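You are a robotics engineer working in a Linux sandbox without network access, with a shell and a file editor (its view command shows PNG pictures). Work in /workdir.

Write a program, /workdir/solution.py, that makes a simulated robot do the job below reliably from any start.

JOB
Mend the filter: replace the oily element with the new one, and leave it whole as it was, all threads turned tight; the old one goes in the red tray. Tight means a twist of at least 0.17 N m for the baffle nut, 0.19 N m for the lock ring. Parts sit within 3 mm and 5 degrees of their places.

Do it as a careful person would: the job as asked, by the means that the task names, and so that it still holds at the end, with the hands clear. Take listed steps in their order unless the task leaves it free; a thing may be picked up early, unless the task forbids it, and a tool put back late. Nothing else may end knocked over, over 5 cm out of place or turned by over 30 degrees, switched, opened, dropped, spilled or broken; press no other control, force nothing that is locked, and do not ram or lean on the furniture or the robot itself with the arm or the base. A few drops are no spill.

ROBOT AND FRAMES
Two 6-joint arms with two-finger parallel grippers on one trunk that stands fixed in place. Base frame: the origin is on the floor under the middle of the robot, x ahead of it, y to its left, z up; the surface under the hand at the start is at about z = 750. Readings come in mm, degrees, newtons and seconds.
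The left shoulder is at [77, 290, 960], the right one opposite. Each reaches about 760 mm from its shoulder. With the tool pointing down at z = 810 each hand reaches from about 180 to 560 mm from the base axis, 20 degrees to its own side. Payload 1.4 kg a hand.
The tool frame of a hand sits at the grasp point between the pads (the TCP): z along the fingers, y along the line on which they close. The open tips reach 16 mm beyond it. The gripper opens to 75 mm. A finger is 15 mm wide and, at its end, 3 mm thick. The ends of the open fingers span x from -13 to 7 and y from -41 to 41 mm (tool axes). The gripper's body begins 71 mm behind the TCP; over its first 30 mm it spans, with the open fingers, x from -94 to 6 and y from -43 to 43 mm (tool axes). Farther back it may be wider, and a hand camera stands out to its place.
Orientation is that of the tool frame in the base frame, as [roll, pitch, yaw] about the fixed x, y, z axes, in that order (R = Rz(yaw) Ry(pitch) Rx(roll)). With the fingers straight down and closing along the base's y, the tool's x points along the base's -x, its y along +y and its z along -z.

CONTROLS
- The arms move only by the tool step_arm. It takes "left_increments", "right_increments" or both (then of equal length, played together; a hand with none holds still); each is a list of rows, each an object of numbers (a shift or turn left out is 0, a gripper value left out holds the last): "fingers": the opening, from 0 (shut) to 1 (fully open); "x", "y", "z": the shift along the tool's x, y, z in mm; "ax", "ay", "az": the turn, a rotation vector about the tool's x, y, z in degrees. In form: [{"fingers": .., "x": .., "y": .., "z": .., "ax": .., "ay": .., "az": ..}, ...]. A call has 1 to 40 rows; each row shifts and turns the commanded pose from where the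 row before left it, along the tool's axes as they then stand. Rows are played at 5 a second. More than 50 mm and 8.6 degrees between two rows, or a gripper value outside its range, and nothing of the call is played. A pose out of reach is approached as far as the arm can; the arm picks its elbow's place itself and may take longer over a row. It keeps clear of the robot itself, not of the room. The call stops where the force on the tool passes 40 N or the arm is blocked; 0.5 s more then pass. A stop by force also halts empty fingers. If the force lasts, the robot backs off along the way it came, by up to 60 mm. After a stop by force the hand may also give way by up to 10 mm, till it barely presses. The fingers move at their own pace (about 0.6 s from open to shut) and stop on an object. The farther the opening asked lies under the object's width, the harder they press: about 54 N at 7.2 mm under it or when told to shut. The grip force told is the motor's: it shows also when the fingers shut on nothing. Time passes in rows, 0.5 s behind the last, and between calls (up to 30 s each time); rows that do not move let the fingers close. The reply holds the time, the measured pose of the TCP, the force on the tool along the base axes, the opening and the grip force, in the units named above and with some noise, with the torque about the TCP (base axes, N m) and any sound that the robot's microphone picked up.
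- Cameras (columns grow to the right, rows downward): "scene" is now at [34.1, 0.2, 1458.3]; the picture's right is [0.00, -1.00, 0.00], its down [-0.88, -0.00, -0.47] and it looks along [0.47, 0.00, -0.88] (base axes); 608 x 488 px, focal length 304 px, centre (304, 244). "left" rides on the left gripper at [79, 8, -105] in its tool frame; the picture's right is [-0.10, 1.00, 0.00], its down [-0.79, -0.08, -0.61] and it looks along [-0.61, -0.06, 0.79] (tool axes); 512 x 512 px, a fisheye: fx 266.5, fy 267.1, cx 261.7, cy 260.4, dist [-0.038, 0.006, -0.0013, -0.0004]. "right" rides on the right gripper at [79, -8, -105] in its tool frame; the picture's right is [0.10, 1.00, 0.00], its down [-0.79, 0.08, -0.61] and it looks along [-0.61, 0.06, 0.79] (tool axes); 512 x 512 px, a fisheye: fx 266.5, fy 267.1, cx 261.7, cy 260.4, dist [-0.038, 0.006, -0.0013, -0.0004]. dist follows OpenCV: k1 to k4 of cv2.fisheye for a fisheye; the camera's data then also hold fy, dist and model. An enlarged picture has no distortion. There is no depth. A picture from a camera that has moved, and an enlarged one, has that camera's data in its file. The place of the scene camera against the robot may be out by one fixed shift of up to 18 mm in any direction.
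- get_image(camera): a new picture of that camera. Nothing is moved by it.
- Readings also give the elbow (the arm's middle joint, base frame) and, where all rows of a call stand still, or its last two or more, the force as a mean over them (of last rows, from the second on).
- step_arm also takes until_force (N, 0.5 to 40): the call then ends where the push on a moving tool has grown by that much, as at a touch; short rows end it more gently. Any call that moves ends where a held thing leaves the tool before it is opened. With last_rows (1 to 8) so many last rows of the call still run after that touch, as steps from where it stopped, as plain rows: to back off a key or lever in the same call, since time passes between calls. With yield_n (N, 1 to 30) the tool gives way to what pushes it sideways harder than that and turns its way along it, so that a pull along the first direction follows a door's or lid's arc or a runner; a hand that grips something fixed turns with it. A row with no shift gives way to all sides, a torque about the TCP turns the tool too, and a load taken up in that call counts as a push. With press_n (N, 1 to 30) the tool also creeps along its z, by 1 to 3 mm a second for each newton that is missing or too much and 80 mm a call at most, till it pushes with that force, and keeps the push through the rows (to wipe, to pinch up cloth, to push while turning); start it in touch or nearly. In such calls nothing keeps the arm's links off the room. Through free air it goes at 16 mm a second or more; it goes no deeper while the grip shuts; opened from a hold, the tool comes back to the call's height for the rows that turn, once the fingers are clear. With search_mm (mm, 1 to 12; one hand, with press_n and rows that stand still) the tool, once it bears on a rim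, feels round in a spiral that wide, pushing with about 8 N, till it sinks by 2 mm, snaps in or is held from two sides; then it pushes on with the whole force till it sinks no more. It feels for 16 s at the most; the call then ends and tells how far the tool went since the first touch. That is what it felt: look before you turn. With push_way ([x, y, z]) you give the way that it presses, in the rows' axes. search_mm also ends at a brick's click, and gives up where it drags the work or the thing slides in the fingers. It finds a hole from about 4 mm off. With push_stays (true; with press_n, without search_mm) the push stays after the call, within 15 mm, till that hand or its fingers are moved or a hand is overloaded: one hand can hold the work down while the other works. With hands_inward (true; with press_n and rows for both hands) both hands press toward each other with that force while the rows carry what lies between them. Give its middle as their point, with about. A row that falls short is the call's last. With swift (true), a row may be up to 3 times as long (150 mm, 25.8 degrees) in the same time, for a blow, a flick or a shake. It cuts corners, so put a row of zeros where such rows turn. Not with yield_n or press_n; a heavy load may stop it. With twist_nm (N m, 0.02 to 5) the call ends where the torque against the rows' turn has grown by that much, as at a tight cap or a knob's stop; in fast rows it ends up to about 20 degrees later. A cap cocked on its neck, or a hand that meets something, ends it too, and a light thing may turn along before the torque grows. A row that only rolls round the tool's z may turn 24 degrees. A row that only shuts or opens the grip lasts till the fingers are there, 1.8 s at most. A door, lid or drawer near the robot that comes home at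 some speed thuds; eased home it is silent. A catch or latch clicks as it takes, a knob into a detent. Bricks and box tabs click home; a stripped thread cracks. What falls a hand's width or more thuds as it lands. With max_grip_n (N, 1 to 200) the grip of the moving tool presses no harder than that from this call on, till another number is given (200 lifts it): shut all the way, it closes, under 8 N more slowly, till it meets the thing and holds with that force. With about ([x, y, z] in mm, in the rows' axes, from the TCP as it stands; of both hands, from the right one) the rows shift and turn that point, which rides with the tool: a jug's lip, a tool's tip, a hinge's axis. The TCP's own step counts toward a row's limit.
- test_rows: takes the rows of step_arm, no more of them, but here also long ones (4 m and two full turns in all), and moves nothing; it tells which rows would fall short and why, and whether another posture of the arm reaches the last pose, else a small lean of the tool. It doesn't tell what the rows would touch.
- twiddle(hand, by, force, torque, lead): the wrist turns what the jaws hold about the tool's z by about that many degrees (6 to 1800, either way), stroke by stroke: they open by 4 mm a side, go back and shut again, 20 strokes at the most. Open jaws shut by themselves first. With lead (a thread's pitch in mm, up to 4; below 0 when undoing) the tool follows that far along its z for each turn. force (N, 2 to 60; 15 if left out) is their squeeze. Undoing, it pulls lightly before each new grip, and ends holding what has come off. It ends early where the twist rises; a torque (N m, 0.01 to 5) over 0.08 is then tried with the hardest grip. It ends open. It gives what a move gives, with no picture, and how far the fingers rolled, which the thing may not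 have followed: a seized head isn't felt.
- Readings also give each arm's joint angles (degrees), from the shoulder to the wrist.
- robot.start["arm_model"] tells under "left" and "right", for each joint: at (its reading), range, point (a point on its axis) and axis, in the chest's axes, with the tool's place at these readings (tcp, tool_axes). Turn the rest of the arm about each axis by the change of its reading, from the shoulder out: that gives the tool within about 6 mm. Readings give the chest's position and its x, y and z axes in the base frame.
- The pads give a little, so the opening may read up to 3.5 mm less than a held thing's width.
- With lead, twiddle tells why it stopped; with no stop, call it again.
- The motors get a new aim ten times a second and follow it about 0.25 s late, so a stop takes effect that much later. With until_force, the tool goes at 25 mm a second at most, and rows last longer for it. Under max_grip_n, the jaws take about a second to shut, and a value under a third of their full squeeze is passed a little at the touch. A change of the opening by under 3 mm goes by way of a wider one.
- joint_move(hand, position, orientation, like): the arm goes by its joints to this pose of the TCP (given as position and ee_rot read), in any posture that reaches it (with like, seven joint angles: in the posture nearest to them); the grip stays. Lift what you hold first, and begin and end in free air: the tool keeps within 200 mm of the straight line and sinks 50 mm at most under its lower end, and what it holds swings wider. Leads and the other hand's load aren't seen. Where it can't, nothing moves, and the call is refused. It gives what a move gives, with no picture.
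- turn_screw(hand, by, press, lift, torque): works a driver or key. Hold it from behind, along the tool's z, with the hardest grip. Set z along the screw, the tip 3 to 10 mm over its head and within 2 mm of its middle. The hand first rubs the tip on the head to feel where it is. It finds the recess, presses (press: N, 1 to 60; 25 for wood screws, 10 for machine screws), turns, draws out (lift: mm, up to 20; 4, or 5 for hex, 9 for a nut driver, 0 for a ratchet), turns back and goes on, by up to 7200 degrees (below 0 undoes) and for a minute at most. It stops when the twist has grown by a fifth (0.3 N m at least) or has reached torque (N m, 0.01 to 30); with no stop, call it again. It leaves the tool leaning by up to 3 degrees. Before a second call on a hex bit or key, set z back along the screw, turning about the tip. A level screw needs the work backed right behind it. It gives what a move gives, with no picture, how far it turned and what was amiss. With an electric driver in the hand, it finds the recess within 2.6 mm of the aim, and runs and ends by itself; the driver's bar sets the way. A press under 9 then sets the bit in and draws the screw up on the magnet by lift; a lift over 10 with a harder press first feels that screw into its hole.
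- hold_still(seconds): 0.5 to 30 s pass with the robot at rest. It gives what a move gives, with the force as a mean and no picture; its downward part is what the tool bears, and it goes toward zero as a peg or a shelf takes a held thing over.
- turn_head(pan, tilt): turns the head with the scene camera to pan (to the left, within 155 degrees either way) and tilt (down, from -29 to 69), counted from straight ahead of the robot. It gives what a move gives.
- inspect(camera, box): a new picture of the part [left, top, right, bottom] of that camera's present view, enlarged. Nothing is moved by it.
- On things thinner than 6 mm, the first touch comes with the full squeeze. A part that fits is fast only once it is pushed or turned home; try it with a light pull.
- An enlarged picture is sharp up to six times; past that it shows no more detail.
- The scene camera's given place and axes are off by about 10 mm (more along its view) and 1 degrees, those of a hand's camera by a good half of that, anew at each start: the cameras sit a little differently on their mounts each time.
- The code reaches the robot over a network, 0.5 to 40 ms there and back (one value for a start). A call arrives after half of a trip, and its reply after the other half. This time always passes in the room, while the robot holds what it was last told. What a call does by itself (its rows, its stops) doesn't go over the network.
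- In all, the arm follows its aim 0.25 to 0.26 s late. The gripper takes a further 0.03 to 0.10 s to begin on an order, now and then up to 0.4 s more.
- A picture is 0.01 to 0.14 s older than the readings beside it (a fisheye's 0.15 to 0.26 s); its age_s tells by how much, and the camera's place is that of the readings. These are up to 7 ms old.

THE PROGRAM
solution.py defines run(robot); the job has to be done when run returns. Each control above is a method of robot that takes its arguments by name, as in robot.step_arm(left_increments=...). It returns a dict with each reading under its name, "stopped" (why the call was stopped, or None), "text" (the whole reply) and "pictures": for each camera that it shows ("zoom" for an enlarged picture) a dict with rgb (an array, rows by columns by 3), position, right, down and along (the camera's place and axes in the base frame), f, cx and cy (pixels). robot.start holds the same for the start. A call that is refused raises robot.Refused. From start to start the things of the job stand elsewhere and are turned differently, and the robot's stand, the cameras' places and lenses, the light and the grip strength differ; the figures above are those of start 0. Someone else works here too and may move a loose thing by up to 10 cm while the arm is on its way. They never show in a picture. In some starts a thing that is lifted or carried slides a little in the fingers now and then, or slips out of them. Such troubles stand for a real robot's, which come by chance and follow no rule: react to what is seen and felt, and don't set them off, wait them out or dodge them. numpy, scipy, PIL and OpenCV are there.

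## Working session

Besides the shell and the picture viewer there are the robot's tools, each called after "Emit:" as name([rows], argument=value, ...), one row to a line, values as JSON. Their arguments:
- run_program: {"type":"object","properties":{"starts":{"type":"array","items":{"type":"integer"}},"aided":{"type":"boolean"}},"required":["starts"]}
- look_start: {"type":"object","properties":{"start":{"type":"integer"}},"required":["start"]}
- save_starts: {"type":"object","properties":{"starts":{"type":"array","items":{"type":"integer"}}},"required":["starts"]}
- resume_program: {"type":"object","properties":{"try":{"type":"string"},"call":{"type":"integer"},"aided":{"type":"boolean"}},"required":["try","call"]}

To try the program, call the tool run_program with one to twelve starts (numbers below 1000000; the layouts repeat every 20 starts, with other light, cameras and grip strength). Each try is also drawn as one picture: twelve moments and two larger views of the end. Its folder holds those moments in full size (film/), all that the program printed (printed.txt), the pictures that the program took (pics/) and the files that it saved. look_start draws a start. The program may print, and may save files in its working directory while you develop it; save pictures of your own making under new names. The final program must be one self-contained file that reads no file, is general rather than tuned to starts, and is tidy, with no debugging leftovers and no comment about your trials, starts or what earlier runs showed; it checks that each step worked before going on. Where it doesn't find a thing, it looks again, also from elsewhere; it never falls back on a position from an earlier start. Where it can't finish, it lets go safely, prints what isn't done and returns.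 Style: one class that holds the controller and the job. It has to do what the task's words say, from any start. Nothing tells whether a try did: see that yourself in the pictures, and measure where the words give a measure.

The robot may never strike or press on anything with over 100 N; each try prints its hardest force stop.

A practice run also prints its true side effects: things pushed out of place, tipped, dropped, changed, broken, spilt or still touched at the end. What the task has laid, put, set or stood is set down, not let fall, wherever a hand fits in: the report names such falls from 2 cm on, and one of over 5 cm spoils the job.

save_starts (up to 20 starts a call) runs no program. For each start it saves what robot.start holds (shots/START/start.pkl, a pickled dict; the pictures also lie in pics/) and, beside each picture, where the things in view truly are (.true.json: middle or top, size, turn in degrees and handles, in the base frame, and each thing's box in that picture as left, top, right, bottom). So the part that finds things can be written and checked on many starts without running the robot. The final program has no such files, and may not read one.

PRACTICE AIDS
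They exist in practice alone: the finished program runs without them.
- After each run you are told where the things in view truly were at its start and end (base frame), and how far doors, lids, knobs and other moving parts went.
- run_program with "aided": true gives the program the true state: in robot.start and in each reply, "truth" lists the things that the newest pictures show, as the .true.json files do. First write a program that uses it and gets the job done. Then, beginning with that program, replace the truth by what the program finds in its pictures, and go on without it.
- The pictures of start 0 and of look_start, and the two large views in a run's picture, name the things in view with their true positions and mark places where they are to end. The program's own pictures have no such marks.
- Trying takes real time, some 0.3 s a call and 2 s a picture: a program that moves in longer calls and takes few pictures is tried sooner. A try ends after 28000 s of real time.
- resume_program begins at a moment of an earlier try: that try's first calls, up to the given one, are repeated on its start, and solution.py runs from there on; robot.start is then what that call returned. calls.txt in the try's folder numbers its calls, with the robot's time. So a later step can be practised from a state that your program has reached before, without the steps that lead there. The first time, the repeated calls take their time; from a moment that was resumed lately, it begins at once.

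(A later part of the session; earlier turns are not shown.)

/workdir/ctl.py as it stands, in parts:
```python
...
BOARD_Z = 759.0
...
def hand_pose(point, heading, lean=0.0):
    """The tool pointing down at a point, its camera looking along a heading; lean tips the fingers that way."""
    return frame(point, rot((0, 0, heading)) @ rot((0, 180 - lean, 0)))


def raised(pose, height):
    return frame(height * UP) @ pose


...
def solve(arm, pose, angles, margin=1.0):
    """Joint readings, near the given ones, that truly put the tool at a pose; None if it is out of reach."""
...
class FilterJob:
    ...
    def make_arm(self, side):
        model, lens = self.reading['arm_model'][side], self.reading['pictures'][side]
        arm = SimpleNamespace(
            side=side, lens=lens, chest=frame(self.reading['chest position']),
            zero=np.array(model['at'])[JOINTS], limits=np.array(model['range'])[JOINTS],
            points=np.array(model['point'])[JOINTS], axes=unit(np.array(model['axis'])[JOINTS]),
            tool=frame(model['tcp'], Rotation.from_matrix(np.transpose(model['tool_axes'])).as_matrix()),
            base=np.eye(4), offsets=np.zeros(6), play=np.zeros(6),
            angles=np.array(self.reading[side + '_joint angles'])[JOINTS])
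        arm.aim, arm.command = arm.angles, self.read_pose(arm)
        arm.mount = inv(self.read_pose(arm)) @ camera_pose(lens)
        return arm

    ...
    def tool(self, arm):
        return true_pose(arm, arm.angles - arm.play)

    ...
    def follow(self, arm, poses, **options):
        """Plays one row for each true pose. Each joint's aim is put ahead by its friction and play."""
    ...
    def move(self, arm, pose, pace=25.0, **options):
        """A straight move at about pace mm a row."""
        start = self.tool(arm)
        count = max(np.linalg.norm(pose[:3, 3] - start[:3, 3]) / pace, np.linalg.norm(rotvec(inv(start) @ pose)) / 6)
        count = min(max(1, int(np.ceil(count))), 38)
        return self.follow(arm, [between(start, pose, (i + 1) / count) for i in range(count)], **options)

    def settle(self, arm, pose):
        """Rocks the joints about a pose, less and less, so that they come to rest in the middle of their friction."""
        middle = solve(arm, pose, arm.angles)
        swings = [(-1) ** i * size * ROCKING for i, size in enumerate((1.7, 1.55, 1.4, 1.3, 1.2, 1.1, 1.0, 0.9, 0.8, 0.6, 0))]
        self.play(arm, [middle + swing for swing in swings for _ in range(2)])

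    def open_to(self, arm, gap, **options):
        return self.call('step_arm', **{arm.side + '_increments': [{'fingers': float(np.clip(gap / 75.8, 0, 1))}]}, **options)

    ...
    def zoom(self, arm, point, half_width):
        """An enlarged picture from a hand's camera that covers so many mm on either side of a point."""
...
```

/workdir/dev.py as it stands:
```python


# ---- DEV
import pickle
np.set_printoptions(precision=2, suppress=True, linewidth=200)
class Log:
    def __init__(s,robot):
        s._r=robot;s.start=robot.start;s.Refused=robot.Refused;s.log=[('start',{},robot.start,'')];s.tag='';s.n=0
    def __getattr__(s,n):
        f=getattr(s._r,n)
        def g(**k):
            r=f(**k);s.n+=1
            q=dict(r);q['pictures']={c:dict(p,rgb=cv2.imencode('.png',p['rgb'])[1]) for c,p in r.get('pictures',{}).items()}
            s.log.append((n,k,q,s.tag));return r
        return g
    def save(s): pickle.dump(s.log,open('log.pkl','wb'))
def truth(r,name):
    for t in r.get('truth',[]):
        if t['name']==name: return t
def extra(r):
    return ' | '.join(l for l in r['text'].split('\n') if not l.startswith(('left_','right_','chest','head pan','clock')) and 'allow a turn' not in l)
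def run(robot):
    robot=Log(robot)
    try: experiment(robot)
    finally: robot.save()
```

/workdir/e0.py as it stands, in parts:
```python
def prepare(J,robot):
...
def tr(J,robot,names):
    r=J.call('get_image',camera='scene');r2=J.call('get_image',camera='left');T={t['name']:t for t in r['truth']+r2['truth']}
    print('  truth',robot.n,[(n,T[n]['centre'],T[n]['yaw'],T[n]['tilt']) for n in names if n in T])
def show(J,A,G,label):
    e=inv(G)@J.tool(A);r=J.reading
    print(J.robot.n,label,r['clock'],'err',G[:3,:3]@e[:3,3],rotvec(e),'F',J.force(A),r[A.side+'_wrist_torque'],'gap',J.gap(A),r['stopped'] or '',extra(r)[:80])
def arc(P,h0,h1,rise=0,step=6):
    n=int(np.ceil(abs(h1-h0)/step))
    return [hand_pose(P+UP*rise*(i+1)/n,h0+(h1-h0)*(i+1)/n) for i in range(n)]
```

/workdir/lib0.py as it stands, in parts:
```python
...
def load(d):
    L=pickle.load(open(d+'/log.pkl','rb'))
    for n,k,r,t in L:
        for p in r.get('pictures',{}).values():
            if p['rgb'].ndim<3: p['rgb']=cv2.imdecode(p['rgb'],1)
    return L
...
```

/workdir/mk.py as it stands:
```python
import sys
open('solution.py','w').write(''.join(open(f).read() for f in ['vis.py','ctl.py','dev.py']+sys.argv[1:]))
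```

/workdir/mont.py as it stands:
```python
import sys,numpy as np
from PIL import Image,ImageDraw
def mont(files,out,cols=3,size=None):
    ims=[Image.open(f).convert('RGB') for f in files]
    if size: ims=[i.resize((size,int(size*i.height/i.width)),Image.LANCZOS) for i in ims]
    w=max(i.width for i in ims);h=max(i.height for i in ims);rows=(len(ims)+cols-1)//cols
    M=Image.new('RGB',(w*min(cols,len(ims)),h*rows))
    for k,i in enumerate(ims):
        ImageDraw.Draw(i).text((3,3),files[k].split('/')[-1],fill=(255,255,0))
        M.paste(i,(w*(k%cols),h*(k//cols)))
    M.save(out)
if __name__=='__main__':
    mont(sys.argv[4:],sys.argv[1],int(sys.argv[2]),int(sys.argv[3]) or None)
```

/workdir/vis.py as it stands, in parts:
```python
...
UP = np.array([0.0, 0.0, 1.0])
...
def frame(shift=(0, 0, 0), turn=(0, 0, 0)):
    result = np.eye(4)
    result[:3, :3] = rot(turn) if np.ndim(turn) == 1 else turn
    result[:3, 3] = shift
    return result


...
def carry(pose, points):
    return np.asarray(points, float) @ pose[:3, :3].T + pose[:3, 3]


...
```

Emit:
run_program(starts=[0], aided=true)

```text
start 0: the program crashed; ended at 181 s after 88 calls; force stops 0; side effects: filter bowl is still touched; picture: runs/010_start0/film.png
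truly, at the start (base frame, mm): filter head middle [368.0, 60.0, 812.0], turned -80.0 degrees; new element middle [479.0, 135.0, 772.0], turned 27.0 degrees; baffle middle [368.0, 60.0, 849.0], turned -80.0 degrees; filter bowl middle [368.0, 60.0, 843.0], turned -80.0 degrees; bowl guard middle [368.0, 60.0, 838.0], turned -80.0 degrees; baffle nut middle [368.0, 60.0, 859.0], turned -80.0 degrees; lock ring middle [368.0, 60.0, 813.0], turned -80.0 degrees; red tray top [562.0, -158.0, 763.0], turned -46.0 degrees; filter kit board middle [445.0, 35.0, 757.0], turned -46.0 degrees; scrap tray middle [562.0, -158.0, 771.0], turned -46.0 degrees; air filter leaflet middle [564.0, 326.0, 883.0], turned -45.0 degrees
truly, at the end (base frame, mm): filter head middle [368.0, 60.0, 812.0], turned -80.0 degrees; new element middle [479.0, 135.0, 772.0], turned 27.0 degrees; baffle middle [368.0, 60.0, 849.0], turned -80.0 degrees; filter bowl middle [367.0, 60.0, 856.0], turned -79.0 degrees; bowl guard middle [367.0, 60.0, 851.0], turned -79.0 degrees; baffle nut middle [368.0, 60.0, 859.0], turned -80.0 degrees; lock ring middle [367.0, 60.0, 826.0], turned 33.0 degrees; red tray top [562.0, -159.0, 763.0], turned -46.0 degrees; filter kit board middle [445.0, 35.0, 757.0], turned -46.0 degrees; scrap tray middle [562.0, -159.0, 771.0], turned -46.0 degrees; air filter leaflet middle [564.0, 326.0, 883.0], turned -45.0 degrees
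 60.0, 815.0], -142.0, 0)]
45 turned 92.0 err [-1.96 -0.23 -2.53] [-0.29  0.78  0.73] F [ 2.5 -1.1 -0.7] [-0.53, -0.28, -0.05] gap 58.9  
  truth 48 [('lock ring', [368.0, 60.0, 816.0], 7.0, 0)]
51 turned 105.5 err [-1.81 -0.01 -2.53] [-0.16  0.39  0.99] F [ 3.7 -0.8 -3. ] [-0.53, -0.32, -0.05] gap 58.7  
  truth 54 [('lock ring', [368.0, 60.0, 817.0], 156.0, 0)]
57 turned 118.9 err [-2.33 -0.48 -2.48] [-0.11  0.8   0.61] F [ 4.2 -2.2  0.5] [-0.15, -0.02, -0.07] gap 59.1  
  truth 60 [('lock ring', [368.0, 60.0, 817.0], -55.0, 0)]
63 turned 132.7 err [-1.78 -0.26 -2.4 ] [-0.17  0.78  0.79] F [ 5.6 -2.5 -0.4] [-0.47, -0.07, -0.08] gap 58.6  
  truth 66 [('lock ring', [368.0, 60.0, 818.0], 94.0, 0)]
69 turned 146.5 err [-2.02  0.29 -2.75] [0.03 0.66 1.08] F [-2.6  2.6 -0.7] [-0.5, -0.51, -0.11] gap 58.8  
  truth 72 [('lock ring', [368.0, 60.0, 819.0], -118.0, 0)]
75 turned 159.9 err [-1.59 -0.14 -2.71] [-0.3   0.24 -0.  ] F [ 1.9 -1.3 -1.5] [0.05, 0.03, -0.05] gap 59.0  
  truth 78 [('lock ring', [368.0, 60.0, 819.0], 32.0, 0)]
82 bowl 175.6 err [0.42 0.39 0.93] [0.04 0.03 0.04] F [-1.3  2.4 -1.3] [0.01, -0.01, 0.03] gap 74.0  
83 grip 178.1 err [0.45 0.43 0.92] [0.04 0.02 0.08] F [-1.8  1.1 -0.5] [-0.04, -0.05, 0.01] gap 41.0  
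86 lift 180.8 err [-0.81  0.22 14.77] [ 0.05  0.64 -0.01] F [ 0.7  1.  -3. ] [-0.03, -0.02, 0.0] gap 41.0  
  truth 88 [('filter head', [368.0, 60.0, 812.0], -80.0, 0), ('lock ring', [367.0, 60.0, 826.0], 33.0, 1), ('bowl guard', [367.0, 60.0, 851.0], -79.0, 1), ('filter bowl', [367.0, 60.0, 856.0], -79.0, 1)]
Traceback (most recent call last):
  File "solution.py", line 569, in run
    try: experiment(robot)
         ~~~~~~~~~~^^^^^^^
  File "solution.py", line 610, in experiment
    J.move(L,raised(G,85),6);show(J,L,G,'lift');J.zoom(L,F+(0,0,130),80);tr(J,robot,ALL[:4])
    ~~~~~~^^^^^^^^^^^^^^^^^^
  File "solution.py", line 462, in move
    return self.follow(arm, [between(start, pose, (i + 1) / count) for i in range(count)], **options)
           ~~~~~~~~~~~^^^^^^^^^^^^^^^^^^^^^^^^^^^^^^^^^^^^^^^^^^^^^^^^^^^^^^^^^^^^^^^^^^^^^^^^^^^^^^^
  File "solution.py", line 451, in follow
    raise Trouble(f'the {arm.side} hand cannot reach {pose[:3, 3].round()}')
<run_path>.Trouble: the left hand cannot reach [368.  60. 957.]
```

```bash
cd /workdir && sed -n 14,46p runs/010_start0/printed.txt; ls runs/010_start0/pics/*zoom.png | tail -8
```

```text
31 down 57.9 err [-0.75  0.14 -0.22] [0.05 0.11 0.08] F [ 1.1 -2.1  1.7] [0.05, 0.01, 0.0] gap 74.2  
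33 turned 65.1 err [-1.86  0.06 -1.58] [-0.12  0.64  1.1 ] F [ 2.9 -1.1 -0.4] [-0.34, -0.28, -0.11] gap 58.6  
  truth 36 [('lock ring', [368.0, 60.0, 814.0], 69.0, 0)]
39 turned 78.7 err [-1.9  -0.16 -2.6 ] [-0.21  0.64  1.08] F [ 4.3 -1.8 -0.9] [-0.48, -0.35, -0.05] gap 59.2  
  truth 42 [('lock ring', [368.0, 60.0, 815.0], -142.0, 0)]
45 turned 92.0 err [-1.96 -0.23 -2.53] [-0.29  0.78  0.73] F [ 2.5 -1.1 -0.7] [-0.53, -0.28, -0.05] gap 58.9  
  truth 48 [('lock ring', [368.0, 60.0, 816.0], 7.0, 0)]
51 turned 105.5 err [-1.81 -0.01 -2.53] [-0.16  0.39  0.99] F [ 3.7 -0.8 -3. ] [-0.53, -0.32, -0.05] gap 58.7  
  truth 54 [('lock ring', [368.0, 60.0, 817.0], 156.0, 0)]
57 turned 118.9 err [-2.33 -0.48 -2.48] [-0.11  0.8   0.61] F [ 4.2 -2.2  0.5] [-0.15, -0.02, -0.07] gap 59.1  
  truth 60 [('lock ring', [368.0, 60.0, 817.0], -55.0, 0)]
63 turned 132.7 err [-1.78 -0.26 -2.4 ] [-0.17  0.78  0.79] F [ 5.6 -2.5 -0.4] [-0.47, -0.07, -0.08] gap 58.6  
  truth 66 [('lock ring', [368.0, 60.0, 818.0], 94.0, 0)]
69 turned 146.5 err [-2.02  0.29 -2.75] [0.03 0.66 1.08] F [-2.6  2.6 -0.7] [-0.5, -0.51, -0.11] gap 58.8  
  truth 72 [('lock ring', [368.0, 60.0, 819.0], -118.0, 0)]
75 turned 159.9 err [-1.59 -0.14 -2.71] [-0.3   0.24 -0.  ] F [ 1.9 -1.3 -1.5] [0.05, 0.03, -0.05] gap 59.0  
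  truth 78 [('lock ring', [368.0, 60.0, 819.0], 32.0, 0)]
82 bowl 175.6 err [0.42 0.39 0.93] [0.04 0.03 0.04] F [-1.3  2.4 -1.3] [0.01, -0.01, 0.03] gap 74.0  
83 grip 178.1 err [0.45 0.43 0.92] [0.04 0.02 0.08] F [-1.8  1.1 -0.5] [-0.04, -0.05, 0.01] gap 41.0  
86 lift 180.8 err [-0.81  0.22 14.77] [ 0.05  0.64 -0.01] F [ 0.7  1.  -3. ] [-0.03, -0.02, 0.0] gap 41.0  
  truth 88 [('filter head', [368.0, 60.0, 812.0], -80.0, 0), ('lock ring', [367.0, 60.0, 826.0], 33.0, 1), ('bowl guard', [367.0, 60.0, 851.0], -79.0, 1), ('filter bowl', [367.0, 60.0, 856.0], -79.0, 1)]
Traceback (most recent call last):
  File "solution.py", line 569, in run
    try: experiment(robot)
         ~~~~~~~~~~^^^^^^^
  File "solution.py", line 610, in experiment
    J.move(L,raised(G,85),6);show(J,L,G,'lift');J.zoom(L,F+(0,0,130),80);tr(J,robot,ALL[:4])
    ~~~~~~^^^^^^^^^^^^^^^^^^
  File "solution.py", line 462, in move
runs/010_start0/pics/010_zoom.png
runs/010_start0/pics/017_zoom.png
runs/010_start0/pics/021_zoom.png
runs/010_start0/pics/024_zoom.png
runs/010_start0/pics/028_zoom.png
runs/010_start0/pics/031_zoom.png
runs/010_start0/pics/035_zoom.png
runs/010_start0/pics/106_zoom.png
```

```bash
cd /workdir && cat > an13.py <<'E'
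exec(open('vis.py').read()+open('ctl.py').read())
import pickle,sys,json
np.set_printoptions(precision=1, suppress=True, linewidth=200)
class Rb: start=pickle.load(open('shots/0/start.pkl','rb'))
J=FilterJob(Rb);A=J.arms['left'];print(A.limits.T);print(A.points,A.axes,A.tool[:3,3])
ax=carry(A.chest,A.points[0]);print(ax)
def ok(r,z,d,lean):
    az=-35;P=np.r_[ax[:2]+r*np.array([np.cos(np.radians(az)),np.sin(np.radians(az))]),z]
    return solve(A,hand_pose(P,az+d,lean),np.array([35,30,85,60,90,d*1.]),2)
print('max r; rows z, cols (d,lean)');C=[(0,0),(60,0),(90,0),(110,0),(0,10),(60,10),(90,10),(0,20),(60,20),(0,30),(0,-3),(90,-3)];print(C)
for z in (775,825,850,875,900,925,950,975):
    print(z,[max([r for r in range(200,700,5) if ok(r,z,d,l) is not None] or [0]) for d,l in C])
print('min r')
for z in (775,825,875,950):
    print(z,[min([r for r in range(20,500,5) if ok(r,z,d,l) is not None] or [0]) for d,l in C])
for s in range(20):
    T={t['name']:t for t in json.load(open(f'shots/{s}/pics/000_scene.true.json'))['things']}
    for c in ('left','right'): T.update({t['name']:t for t in json.load(open(f'shots/{s}/pics/000_{c}.true.json'))['things']})
    print(s,[(n[:4],T[n]['centre'][:2],[int(np.hypot(T[n]['centre'][0]-60,T[n]['centre'][1]-y)) for y in (300,-300)]) for n in ('filter head','new element','scrap tray') if n in T])
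E
python3 an13.py
```

```text
[[-148.  -88.    2.  -88.    2. -118.]
 [ 173.  118.  175.   88.  178.  118.]]
[[ 60.  300.  -40.9]
 [ 77.4 290.2   0. ]
 [124.7 263.7 258.4]
 [344.5 140.6 270.3]
 [379.2 121.2 196.4]
 [344.9 140.7 161. ]] [[ 0.   0.  -1. ]
 [ 0.5  0.9  0. ]
 [ 0.5  0.9  0. ]
 [ 0.5  0.9  0. ]
 [ 0.9 -0.5  0. ]
 [-0.  -0.   1. ]] [301.6 141.3  29.8]
[ 59.9 299.8 919.3]
max r; rows z, cols (d,lean)
[(0, 0), (60, 0), (90, 0), (110, 0), (0, 10), (60, 10), (90, 10), (0, 20), (60, 20), (0, 30), (0, -3), (90, -3)]
775 [485, 505, 530, 545, 530, 530, 530, 570, 550, 615, 475, 530]
825 [480, 500, 520, 535, 520, 520, 520, 565, 540, 605, 465, 520]
850 [470, 490, 515, 530, 515, 515, 515, 560, 535, 600, 455, 515]
875 [460, 480, 505, 520, 505, 505, 505, 550, 530, 595, 445, 505]
900 [450, 470, 490, 505, 500, 495, 490, 540, 520, 585, 430, 490]
925 [430, 450, 470, 490, 485, 480, 470, 530, 510, 580, 410, 470]
950 [410, 430, 450, 465, 470, 465, 450, 520, 495, 565, 385, 450]
975 [380, 400, 420, 435, 450, 440, 420, 505, 475, 555, 355, 420]
min r
775 [55, 70, 90, 105, 95, 95, 95, 140, 110, 185, 45, 80]
825 [20, 20, 20, 20, 20, 20, 20, 35, 20, 80, 20, 20]
875 [20, 20, 20, 20, 20, 20, 20, 20, 35, 60, 20, 20]
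950 [40, 55, 70, 90, 40, 55, 80, 40, 75, 40, 40, 70]
0 [('filt', [368.0, 60.0], [390, 473]), ('new ', [479.0, 135.0], [450, 603]), ('scra', [562.0, -158.0], [679, 521])]
1 [('filt', [366.0, 65.0], [385, 476]), ('new ', [364.0, 214.0], [315, 597]), ('scra', [549.0, -147.0], [662, 512])]
2 [('filt', [310.0, 142.0], [295, 507]), ('new ', [209.0, 258.0], [154, 577]), ('scra', [448.0, -56.0], [526, 458])]
3 [('filt', [434.0, 57.0], [446, 517]), ('new ', [355.0, 233.0], [302, 609]), ('scra', [544.0, -79.0], [614, 532])]
4 [('filt', [440.0, 68.0], [445, 528]), ('new ', [434.0, 261.0], [376, 674]), ('scra', [587.0, -91.0], [656, 566])]
5 [('filt', [353.0, 146.0], [331, 533]), ('new ', [265.0, 288.0], [205, 622]), ('scra', [522.0, -96.0], [608, 505])]
6 [('filt', [445.0, 95.0], [436, 551]), ('new ', [395.0, 264.0], [336, 655]), ('scra', [545.0, -49.0], [597, 546])]
7 [('filt', [409.0, -25.0], [476, 444]), ('new ', [316.0, 165.0], [289, 530]), ('scra', [550.0, -205.0], [703, 499])]
8 [('filt', [373.0, 85.0], [379, 496]), ('new ', [258.0, 284.0], [198, 616]), ('scra', [505.0, -101.0], [599, 487])]
9 [('filt', [488.0, 50.0], [495, 552]), ('new ', [420.0, 181.0], [379, 600]), ('scra', [630.0, -161.0], [733, 586])]
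10 [('filt', [354.0, 40.0], [392, 449]), ('new ', [224.0, 228.0], [179, 552]), ('scra', [497.0, -159.0], [633, 459])]
11 [('filt', [372.0, 254.0], [315, 635]), ('new ', [202.0, 387.0], [166, 701]), ('scra', [483.0, 5.0], [515, 521])]
12 [('filt', [373.0, 110.0], [366, 515]), ('new ', [225.0, 53.0], [297, 389]), ('scra', [499.0, -174.0], [646, 456])]
13 [('filt', [458.0, -122.0], [580, 435]), ('new ', [506.0, 45.0], [513, 563]), ('scra', [584.0, -256.0], [764, 525])]
14 [('filt', [399.0, 91.0], [398, 517]), ('new ', [496.0, 143.0], [463, 621]), ('scra', [607.0, -109.0], [683, 579])]
15 [('filt', [443.0, 98.0], [433, 552]), ('new ', [572.0, 162.0], [530, 689]), ('scra', [577.0, -96.0], [651, 555])]
16 [('filt', [396.0, 22.0], [436, 465]), ('new ', [291.0, 137.0], [282, 494]), ('scra', [505.0, -159.0], [639, 466])]
17 [('filt', [427.0, 54.0], [441, 509]), ('new ', [487.0, 139.0], [456, 612]), ('scra', [551.0, -61.0], [609, 546])]
18 [('filt', [359.0, 6.0], [419, 427]), ('new ', [240.0, 89.0], [277, 428]), ('scra', [477.0, -145.0], [609, 444])]
19 [('filt', [435.0, 264.0], [376, 677]), ('new ', [324.0, 152.0], [302, 523]), ('scra', [548.0, -10.0], [578, 567])]
```

```bash
cd /workdir
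python3 - <<'E'
s=open('ctl.py').read()
s=s.replace('''def raised(''','''def grasp_pose(point, heading, lean):
    """The tool with its pads on either side of an upright axis and its lowest tip at the height of a point on it."""
    pose = hand_pose((0, 0, 0), heading, lean)
    shift = carry(pose, (-1, 0, 11))
    shift[2] = carry(pose, (5.4, 0, 16))[2]
    return frame(point - shift) @ pose


def raised(''')
open('ctl.py','w').write(s)
s=open('e0.py').read()
a=s.index('def arc(')
s=s[:a]+'''def arc(P,h0,h1,lean,rise=0,step=6):
    n=int(np.ceil(abs(h1-h0)/step))
    return [grasp_pose(P+UP*rise*(i+1)/n,h0+(h1-h0)*(i+1)/n,lean) for i in range(n)]
ALL=['filter head','lock ring','bowl guard','filter bowl','baffle nut','baffle','oily element','new element']
def strokes(J,L,robot,P,az,n,force,wide,rise,names,lean=12,way=1,every=1):
    for i in range(n):
        J.open_to(L,0,max_grip_n=force)
        path=arc(P,az-75*way,az+75*way,lean,rise);J.follow(L,path);P=P+UP*rise
        if i%every==every-1: show(J,L,path[-1],'turned')
        J.open_to(L,wide)
        if i%every==every-1: tr(J,robot,names)
        path=arc(P,az+75*way,az-75*way,lean,0,7);J.follow(L,path)
'''
open('e0.py','w').write(s)
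E
cat > e4.py <<'E'
def experiment(robot):
    J=FilterJob(robot);L,R,F,az=prepare(J,robot)
    G=grasp_pose(F+(0,0,48),az-75,12)
    J.move(L,raised(G,70));J.move(L,G,6);show(J,L,G,'down')
    strokes(J,L,robot,F+(0,0,48),az,8,25,75,.8,['lock ring'],every=4)
    G=grasp_pose(F+(0,0,102.5),az,20)
    J.move(L,raised(G,10),10);J.move(L,G,3);J.settle(L,G);show(J,L,G,'bowl')
    J.open_to(L,0,max_grip_n=25);show(J,L,G,'grip');J.zoom(L,F+(0,0,80),60)
    J.move(L,raised(G,85),6);show(J,L,G,'lift');J.zoom(L,F+(0,0,130),80);tr(J,robot,ALL[:4])
    S=np.array([265,205,BOARD_Z]);G2=grasp_pose(S+(0,0,102.5-54),az,20)
    J.move(L,raised(G2,139));J.move(L,raised(G2,25));J.zoom(L,S+(0,0,30),60);tr(J,robot,ALL[:4])
    J.move(L,G2,3);show(J,L,G2,'set');J.open_to(L,75);J.move(L,raised(G2,40));J.zoom(L,S+(0,0,30),60);tr(J,robot,ALL[:4])
    J.move(L,raised(G2,110))
    for d,yaw,lean in (((0,0,140),0,0),((-40,40,120),0,0),((-40,30,90),0,30)):
        J.move(L,hand_pose(F+d,az+yaw,lean));J.zoom(L,F+(0,0,75),45)
    J.move(L,hand_pose(F+(-40,30,140),az));G=grasp_pose(F+(0,0,96),az-75,12)
    J.move(L,raised(G,25));J.move(L,G,4);J.settle(L,G);show(J,L,G,'nut');J.open_to(L,40)
    strokes(J,L,robot,F+(0,0,96),az,8,25,40,.4,['baffle nut'])
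    J.zoom(L,F+(0,0,95),35)
E
python3 mk.py e0.py e4.py
```

```text
(no output)
```

Emit:
run_program(starts=[0], aided=true)

```text
start 0: the program ran to its end; ended at 326 s after 156 calls; force stops 0; side effects: none; picture: runs/011_start0/film.png
truly, at the start (base frame, mm): filter head middle [368.0, 60.0, 812.0], turned -80.0 degrees; new element middle [479.0, 135.0, 772.0], turned 27.0 degrees; baffle middle [368.0, 60.0, 849.0], turned -80.0 degrees; filter bowl middle [368.0, 60.0, 843.0], turned -80.0 degrees; bowl guard middle [368.0, 60.0, 838.0], turned -80.0 degrees; baffle nut middle [368.0, 60.0, 859.0], turned -80.0 degrees; lock ring middle [368.0, 60.0, 813.0], turned -80.0 degrees; red tray top [562.0, -158.0, 763.0], turned -46.0 degrees; filter kit board middle [445.0, 35.0, 757.0], turned -46.0 degrees; scrap tray middle [562.0, -158.0, 771.0], turned -46.0 degrees; air filter leaflet middle [564.0, 326.0, 883.0], turned -45.0 degrees
truly, at the end (base frame, mm): filter head middle [368.0, 60.0, 812.0], turned -80.0 degrees; new element middle [479.0, 135.0, 772.0], turned 27.0 degrees; baffle middle [368.0, 60.0, 849.0], turned -80.0 degrees; filter bowl middle [264.0, 207.0, 789.0], turned -80.0 degrees; bowl guard middle [264.0, 207.0, 784.0], turned -80.0 degrees; baffle nut middle [368.0, 60.0, 862.0], turned 20.0 degrees; lock ring middle [264.0, 208.0, 769.0], turned 38.0 degrees; oily element middle [368.0, 60.0, 832.0], turned -80.0 degrees; red tray top [562.0, -159.0, 763.0], turned -46.0 degrees; filter kit board middle [445.0, 35.0, 757.0], turned -46.0 degrees; scrap tray middle [562.0, -159.0, 771.0], turned -46.0 degrees; air filter leaflet middle [564.0, 326.0, 883.0], turned -45.0 degrees
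-0.09  1.33] [ 0.06 -0.01  0.16] F [ 1.2 -1.1  1.7] [0.03, 0.03, -0.05] gap 74.5  
71 grip 177.1 err [ 0.9  -0.22  1.37] [ 0.03 -0.06 -0.04] F [ 1.2  0.7 -0.9] [-0.01, 0.03, 0.0] gap 41.0  
74 lift 181.6 err [-2.41  1.2  81.01] [0.16 0.8  0.07] F [-4.   2.7 -4.7] [-0.09, -0.1, 0.0] gap 41.0  
  truth 78 [('filter head', [368.0, 60.0, 812.0], -80.0, 0), ('lock ring', [364.0, 63.0, 893.0], 38.0, 1), ('bowl guard', [364.0, 63.0, 918.0], -80.0, 1), ('filter bowl', [364.0, 63.0, 923.0], -80.0, 1)]
  truth 84 [('filter head', [368.0, 60.0, 812.0], -80.0, 0), ('lock ring', [265.0, 209.0, 780.0], 38.0, 0), ('bowl guard', [265.0, 210.0, 805.0], -80.0, 0), ('filter bowl', [265.0, 210.0, 810.0], -80.0, 0)]
85 set 190.4 err [-2.37  2.03  2.82] [ 0.1   1.05 -0.09] F [-0.5  1.3 10. ] [-0.01, -0.06, -0.01] gap 41.0  
  truth 91 [('filter head', [368.0, 60.0, 812.0], -80.0, 0), ('lock ring', [264.0, 208.0, 769.0], 38.0, 0), ('bowl guard', [264.0, 207.0, 784.0], -80.0, 0), ('filter bowl', [264.0, 207.0, 789.0], -80.0, 0)]
105 nut 215.6 err [ 0.77 -0.15  1.29] [-0.13  0.04 -0.11] F [-1.   0.3  0.2] [-0.02, 0.0, 0.02] gap 74.0  
108 turned 225.2 err [0.67 1.4  1.08] [ 0.13 -0.39  0.31] F [-3.4  2.3 -0.3] [0.09, 0.12, -0.05] gap 23.2  
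  truth 111 [('baffle nut', [368.0, 60.0, 859.0], 48.0, 0)]
114 turned 238.4 err [-1.42 -0.15 -0.08] [-0.15  0.29  0.34] F [-4.2  2.8  0.7] [-0.05, -0.05, -0.06] gap 23.6  
  truth 117 [('baffle nut', [368.0, 60.0, 860.0], -161.0, 0)]
120 turned 251.9 err [-1.32 -0.34  0.57] [0.05 0.3  0.35] F [-2.6 -0.1  0.4] [-0.02, -0.07, -0.07] gap 23.8  
  truth 123 [('baffle nut', [368.0, 60.0, 860.0], -10.0, 0)]
126 turned 265.3 err [-0.58  0.1  -0.27] [-0.08  0.16  0.43] F [-7.4  5.7  0.1] [-0.12, -0.13, -0.09] gap 23.4  
  truth 129 [('baffle nut', [368.0, 60.0, 860.0], 140.0, 0)]
132 turned 278.7 err [-1.25 -0.26 -0.05] [0.01 0.09 0.43] F [-4.   2.2  0.2] [0.0, -0.03, -0.03] gap 23.7  
  truth 135 [('baffle nut', [368.0, 60.0, 861.0], -70.0, 0)]
138 turned 292.1 err [-1.22 -0.16 -0.14] [-0.03  0.11  0.36] F [-6.   3.2  1.2] [0.01, 0.02, -0.07] gap 23.4  
  truth 141 [('baffle nut', [368.0, 60.0, 861.0], 80.0, 0)]
144 turned 305.5 err [-0.68 -0.02 -0.41] [0.12 0.17 0.42] F [-4.7  2.  -0.7] [-0.01, -0.03, -0.09] gap 23.6  
  truth 147 [('baffle nut', [368.0, 60.0, 862.0], -130.0, 0)]
150 turned 318.9 err [-0.86 -0.22  0.01] [-0.08  0.27  0.44] F [-2.6  1.3  0.1] [-0.1, -0.09, -0.05] gap 23.7  
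  truth 153 [('baffle nut', [368.0, 60.0, 862.0], 20.0, 0)]
```

```bash
cd /workdir && sed -n 14,28p runs/011_start0/printed.txt; python3 mont.py v/a.png 3 512 $(ls runs/011_start0/pics/*zoom.png | tail -8)
```

```text
31 down 58.2 err [-0.21 -0.5   0.48] [-0.01  0.14  0.07] F [ 0.3 -0.3  1.9] [0.06, 0.0, 0.05] gap 74.2  
45 turned 105.7 err [-0.89  0.8  -0.73] [-0.1   0.19  0.33] F [-4.   2.7  0.3] [-0.13, -0.18, -0.1] gap 58.7  
  truth 48 [('lock ring', [368.0, 60.0, 817.0], 160.0, 0)]
63 turned 158.9 err [-0.88  0.64 -1.2 ] [-0.18 -0.08 -0.07] F [-2.7  3.1 -0.4] [-0.07, 0.0, -0.08] gap 59.4  
  truth 66 [('lock ring', [368.0, 60.0, 819.0], 39.0, 0)]
70 bowl 174.8 err [ 0.82 -0.09  1.33] [ 0.06 -0.01  0.16] F [ 1.2 -1.1  1.7] [0.03, 0.03, -0.05] gap 74.5  
71 grip 177.1 err [ 0.9  -0.22  1.37] [ 0.03 -0.06 -0.04] F [ 1.2  0.7 -0.9] [-0.01, 0.03, 0.0] gap 41.0  
74 lift 181.6 err [-2.41  1.2  81.01] [0.16 0.8  0.07] F [-4.   2.7 -4.7] [-0.09, -0.1, 0.0] gap 41.0  
  truth 78 [('filter head', [368.0, 60.0, 812.0], -80.0, 0), ('lock ring', [364.0, 63.0, 893.0], 38.0, 1), ('bowl guard', [364.0, 63.0, 918.0], -80.0, 1), ('filter bowl', [364.0, 63.0, 923.0], -80.0, 1)]
  truth 84 [('filter head', [368.0, 60.0, 812.0], -80.0, 0), ('lock ring', [265.0, 209.0, 780.0], 38.0, 0), ('bowl guard', [265.0, 210.0, 805.0], -80.0, 0), ('filter bowl', [265.0, 210.0, 810.0], -80.0, 0)]
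85 set 190.4 err [-2.37  2.03  2.82] [ 0.1   1.05 -0.09] F [-0.5  1.3 10. ] [-0.01, -0.06, -0.01] gap 41.0  
  truth 91 [('filter head', [368.0, 60.0, 812.0], -80.0, 0), ('lock ring', [264.0, 208.0, 769.0], 38.0, 0), ('bowl guard', [264.0, 207.0, 784.0], -80.0, 0), ('filter bowl', [264.0, 207.0, 789.0], -80.0, 0)]
105 nut 215.6 err [ 0.77 -0.15  1.29] [-0.13  0.04 -0.11] F [-1.   0.3  0.2] [-0.02, 0.0, 0.02] gap 74.0  
108 turned 225.2 err [0.67 1.4  1.08] [ 0.13 -0.39  0.31] F [-3.4  2.3 -0.3] [0.09, 0.12, -0.05] gap 23.2  
  truth 111 [('baffle nut', [368.0, 60.0, 859.0], 48.0, 0)]
```

View /workdir/v/a.png

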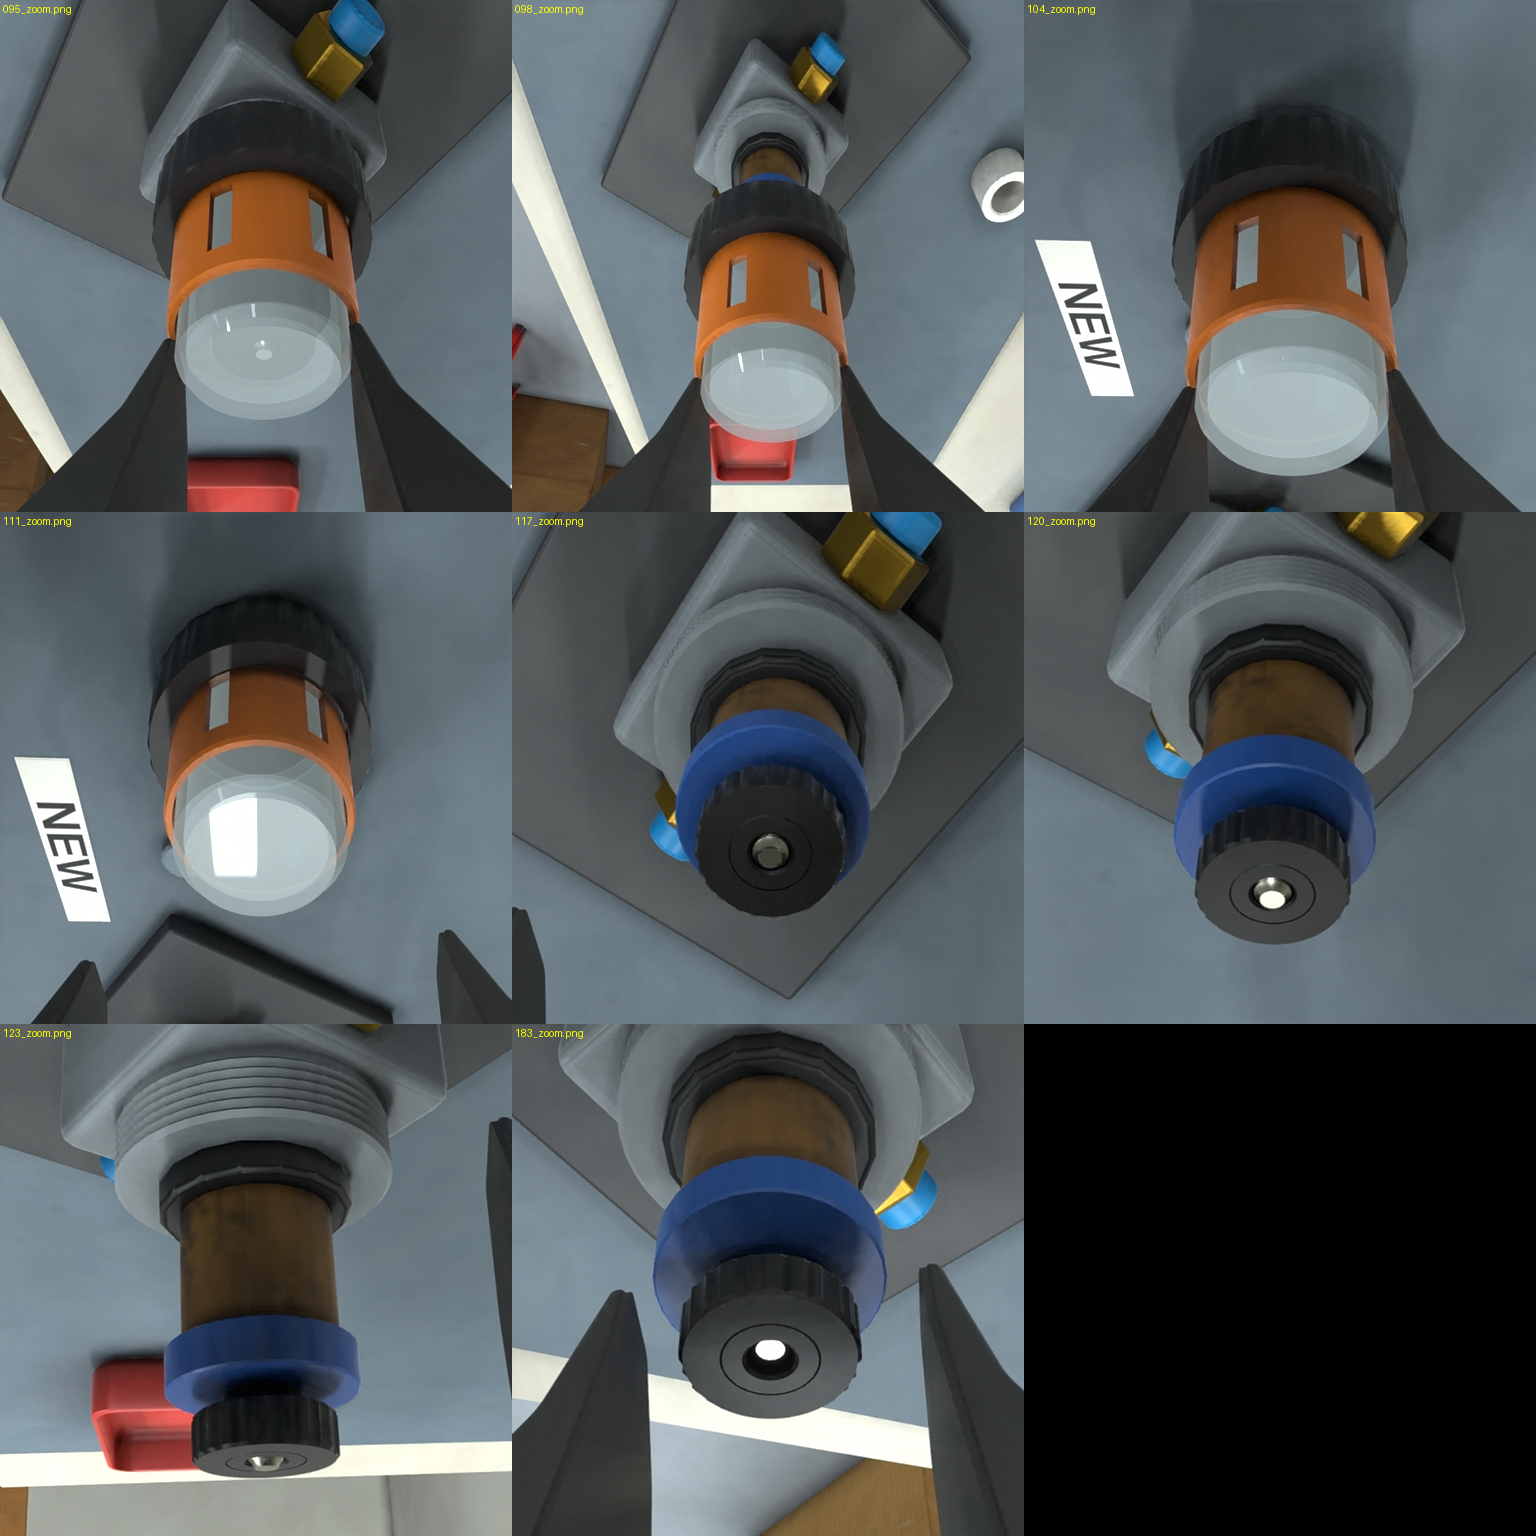

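```bash
cd /workdir && cat >> dev.py <<'E'
STATE=None
def snap(J):
    pickle.dump({k:v for k,v in vars(J).items() if k!='robot'},open('state_%d.pkl'%J.robot.n,'wb'));print('snap',J.robot.n)
def restore(robot):
    import base64,zlib
    J=FilterJob.__new__(FilterJob);vars(J).update(pickle.loads(zlib.decompress(base64.b64decode(STATE[1]))));J.robot=robot;robot.n=STATE[0];return J
E
cat > mk.py <<'E'
import sys,base64,zlib,re,pickle
files=[a for a in sys.argv[1:] if a.endswith('.py')];st=[a for a in sys.argv[1:] if a.endswith('.pkl')]
s=''.join(open(f).read() for f in ['vis.py','ctl.py','dev.py']+files)
if st: s+='\nSTATE=(%s,%r)\n'%(re.findall(r'state_(\d+)',st[0])[0],base64.b64encode(zlib.compress(open(st[0],'rb').read())))
open('solution.py','w').write(s)
E
sed -i "s/side=side, lens=lens,/side=side, lens={key: lens[key] for key in ('f', 'fy', 'cx', 'cy', 'dist')},/" ctl.py
cat > e4.py <<'E'
def carry_to(J,L,robot,az,src,dst,up,wide,name,force=20):
    G=grasp_pose(src,az,12);J.open_to(L,wide);J.move(L,G,4);J.settle(L,G)
    J.open_to(L,0,max_grip_n=force);show(J,L,G,name);J.move(L,raised(G,up),4);show(J,L,G,'lift');J.zoom(L,src+(0,0,up/2),45)
    G2=grasp_pose(dst,az,12);J.move(L,raised(G2,up+src[2]-dst[2]));J.move(L,raised(G2,15));J.move(L,G2,3);J.open_to(L,wide);J.move(L,raised(G2,30),8)
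    J.zoom(L,dst,30);tr(J,robot,[name]);J.move(L,raised(G2,130))
def experiment(robot):
    J=FilterJob(robot);L,R,F,az=prepare(J,robot)
    G=grasp_pose(F+(0,0,48),az-75,12)
    J.move(L,raised(G,70));J.move(L,G,6);snap(J)
    strokes(J,L,robot,F+(0,0,48),az,8,25,75,.8,['lock ring'],every=40)
    G=grasp_pose(F+(0,0,102.5),az,20)
    J.move(L,raised(G,10),10);J.move(L,G,3);J.settle(L,G)
    J.open_to(L,0,max_grip_n=25);J.move(L,raised(G,85),6)
    S=np.array([255,225,BOARD_Z]);G2=grasp_pose(S+(0,0,102.5-54),az,20)
    J.move(L,raised(G2,139));J.move(L,raised(G2,25))
    J.move(L,G2,3);J.open_to(L,75);J.move(L,raised(G2,100))
    G=grasp_pose(F+(0,0,96),az-75,12)
    J.move(L,raised(G,35));J.move(L,G,4);J.open_to(L,40);snap(J)
    P=F+(0,0,96);zs=[]
    for i in range(12):
        strokes(J,L,robot,P,az,3,25,40,.4,['baffle nut'],every=3)
        z=[truth(e[2],'baffle nut') for e in robot.log[-4:] if truth(e[2],'baffle nut')][0]['centre'][2];P=F+(0,0,96+z-859);zs.append(z)
        if len(zs)>2 and zs[-1]==zs[-2]: break
    snap(J);J.zoom(L,F+(0,0,100),35)
    carry_to(J,L,robot,az,P,np.array([330,240,BOARD_Z+2]),25,45,'baffle nut')
    J.move(L,grasp_pose(F+(0,0,125),az,12));J.zoom(L,F+(0,0,90),35);snap(J)
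    carry_to(J,L,robot,az,F+(0,0,87),np.array([375,195,BOARD_Z+1]),35,55,'baffle')
    J.move(L,grasp_pose(F+(0,0,125),az,12));J.zoom(L,F+(0,0,80),40);snap(J)
    carry_to(J,L,robot,az,F+(0,0,72),np.array([470,60,BOARD_Z+12]),60,55,'oily element')
    for d,yaw,lean in (((0,0,140),0,0),((-40,40,120),0,0),((-40,30,90),0,30),((-40,30,120),70,12)):
        J.move(L,hand_pose(F+d,az+yaw,lean));J.zoom(L,F+(0,0,70),45)
    snap(J)
E
python3 mk.py e0.py e4.py
```

```text
(no output)
```

Emit:
run_program(starts=[0], aided=true)

```text
start 0: the program ran to its end; ended at 538 s after 231 calls; force stops 0; side effects: none; picture: runs/012_start0/film.png
truly, at the start (base frame, mm): filter head middle [368.0, 60.0, 812.0], turned -80.0 degrees; new element middle [479.0, 135.0, 772.0], turned 27.0 degrees; baffle middle [368.0, 60.0, 849.0], turned -80.0 degrees; filter bowl middle [368.0, 60.0, 843.0], turned -80.0 degrees; bowl guard middle [368.0, 60.0, 838.0], turned -80.0 degrees; baffle nut middle [368.0, 60.0, 859.0], turned -80.0 degrees; lock ring middle [368.0, 60.0, 813.0], turned -80.0 degrees; red tray top [562.0, -158.0, 763.0], turned -46.0 degrees; filter kit board middle [445.0, 35.0, 757.0], turned -46.0 degrees; scrap tray middle [562.0, -158.0, 771.0], turned -46.0 degrees; air filter leaflet middle [564.0, 326.0, 883.0], turned -45.0 degrees
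truly, at the end (base frame, mm): filter head middle [368.0, 60.0, 812.0], turned -80.0 degrees; new element middle [479.0, 135.0, 772.0], turned 27.0 degrees; baffle middle [376.0, 193.0, 763.0], turned -80.0 degrees; filter bowl middle [253.0, 226.0, 789.0], turned -80.0 degrees; bowl guard middle [253.0, 226.0, 784.0], turned -80.0 degrees; baffle nut middle [332.0, 237.0, 765.0], turned 83.0 degrees; lock ring middle [253.0, 227.0, 769.0], turned 38.0 degrees; oily element middle [470.0, 57.0, 772.0], turned -80.0 degrees; red tray top [562.0, -158.0, 763.0], turned -46.0 degrees; filter kit board middle [445.0, 35.0, 757.0], turned -46.0 degrees; air filter leaflet middle [564.0, 326.0, 883.0], turned -45.0 degrees; scrap tray middle [562.0, -158.0, 771.0], turned -46.0 degrees
530599956979584
calib [ -0.37   0.71   0.05  -3.53   0.15  -0.06 -15.48  -1.2    4.87   0.33  -0.54   0.03   0.07   0.07   0.05] [0.28 0.19 0.17 0.03 0.04 0.1 ]
[-1.04 -0.1   0.08] [0.01 0.15 0.13] 0.865091133351918
calib [ -0.45   0.46  -0.34  -3.26   0.14  -0.2  -16.44  -1.31   3.76   0.45  -0.23   0.03  -0.02   0.07   0.01] [0.45 0.2  0.13 0.03 0.08 0.09]
[-1.33  1.61  0.11] [ 0.01 -0.08  0.43] 0.8514358763025569
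calib [ -0.56   0.57  -0.76  -3.16   0.2   -0.32 -18.3   -1.45   4.09   0.53  -0.04   0.04  -0.     0.09   0.05] [0.69 0.59 0.11 0.03 0.07 0.17]
snap 31
snap 76
86 turned 232.3 err [-0.53 -0.17  0.48] [ 0.11 -0.07  0.44] F [-4.4  1.7 -0.5] [0.0, -0.04, -0.11] gap 23.5  
  truth 89 [('baffle nut', [368.0, 60.0, 860.0], -12.0, 0)]
100 turned 273.0 err [-0.31 -0.05  0.01] [-0.    0.11  0.36] F [-3.2  2.5  0. ] [-0.01, -0.05, -0.08] gap 23.8  
  truth 103 [('baffle nut', [368.0, 60.0, 861.0], 80.0, 0)]
114 turned 313.1 err [-0.7  -0.33 -0.33] [ 0.03 -0.08  0.27] F [-3.4  2.3 -1.4] [0.04, -0.08, -0.05] gap 23.6  
  truth 117 [('baffle nut', [368.0, 60.0, 863.0], 171.0, 0)]
128 turned 353.1 err [-0.39 -0.22 -0.27] [-0.11  0.07  0.09] F [-4.1  2.   0.1] [-0.03, -0.08, -0.07] gap 23.9  
  truth 131 [('baffle nut', [368.0, 60.0, 864.0], -99.0, 0)]
142 turned 393.1 err [-0.62 -0.63 -0.42] [ 0.11  0.04 -0.05] F [-3.7  3.2  0.9] [-0.08, 0.0, -0.03] gap 23.9  
  truth 145 [('baffle nut', [368.0, 60.0, 865.0], -10.0, 0)]
156 turned 433.3 err [-0.29  0.19 -0.45] [-0.1   0.04  0.07] F [-3.7  3.6  0.3] [-0.07, -0.01, -0.06] gap 23.4  
  truth 159 [('baffle nut', [368.0, 60.0, 865.0], 84.0, 0)]
snap 160
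166 baffle nut 451.9 err [-1.01 -0.49 -1.  ] [0.09 0.17 0.04] F [-1.6  1.2 -0.1] [-0.03, -0.05, 0.01] gap 24.2  
167 lift 454.0 err [-0.1   0.01 22.12] [ 0.07  0.32 -0.09] F [-1.  -0.1 -2.1] [-0.04, -0.09, 0.02] gap 24.2  
  truth 178 [('baffle nut', [332.0, 237.0, 765.0], 83.0, 0)]
snap 182
186 baffle 480.2 err [0.46 0.11 0.48] [0.01 0.06 0.04] F [-0.4 -0.5  0.2] [0.03, 0.04, 0.02] gap 32.4  
187 lift 482.9 err [-0.06 -0.23 32.51] [ 0.05  0.35 -0.27] F [-2.3  1.2 -2.4] [-0.01, -0.05, 0.02] gap 32.4  
  truth 198 [('baffle', [376.0, 193.0, 763.0], -80.0, 0)]
snap 202
206 oily element 509.6 err [-0.16 -0.1  -1.  ] [-0.01  0.03  0.08] F [-2.1  2.8 -0.2] [-0.02, -0.04, 0.02] gap 26.5  
207 lift 513.6 err [-0.88  0.64 57.62] [-0.02  0.45 -0.08] F [-2.8  2.  -2.3] [-0.03, -0.03, -0.04] gap 26.5  
  truth 218 [('oily element', [470.0, 57.0, 772.0], -80.0, 0)]
snap 231
```

```bash
cd /workdir && sed -n 14,34p runs/012_start0/printed.txt | grep -v turned; python3 mont.py v/a.png 4 400 $(ls runs/012_start0/pics/*zoom.png | tail -13 | head -12)
```

```text
snap 31
snap 76
  truth 89 [('baffle nut', [368.0, 60.0, 860.0], -12.0, 0)]
  truth 103 [('baffle nut', [368.0, 60.0, 861.0], 80.0, 0)]
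  truth 117 [('baffle nut', [368.0, 60.0, 863.0], 171.0, 0)]
  truth 131 [('baffle nut', [368.0, 60.0, 864.0], -99.0, 0)]
  truth 145 [('baffle nut', [368.0, 60.0, 865.0], -10.0, 0)]
  truth 159 [('baffle nut', [368.0, 60.0, 865.0], 84.0, 0)]
snap 160
166 baffle nut 451.9 err [-1.01 -0.49 -1.  ] [0.09 0.17 0.04] F [-1.6  1.2 -0.1] [-0.03, -0.05, 0.01] gap 24.2  
167 lift 454.0 err [-0.1   0.01 22.12] [ 0.07  0.32 -0.09] F [-1.  -0.1 -2.1] [-0.04, -0.09, 0.02] gap 24.2  
  truth 178 [('baffle nut', [332.0, 237.0, 765.0], 83.0, 0)]
snap 182
186 baffle 480.2 err [0.46 0.11 0.48] [0.01 0.06 0.04] F [-0.4 -0.5  0.2] [0.03, 0.04, 0.02] gap 32.4  
187 lift 482.9 err [-0.06 -0.23 32.51] [ 0.05  0.35 -0.27] F [-2.3  1.2 -2.4] [-0.01, -0.05, 0.02] gap 32.4  
```

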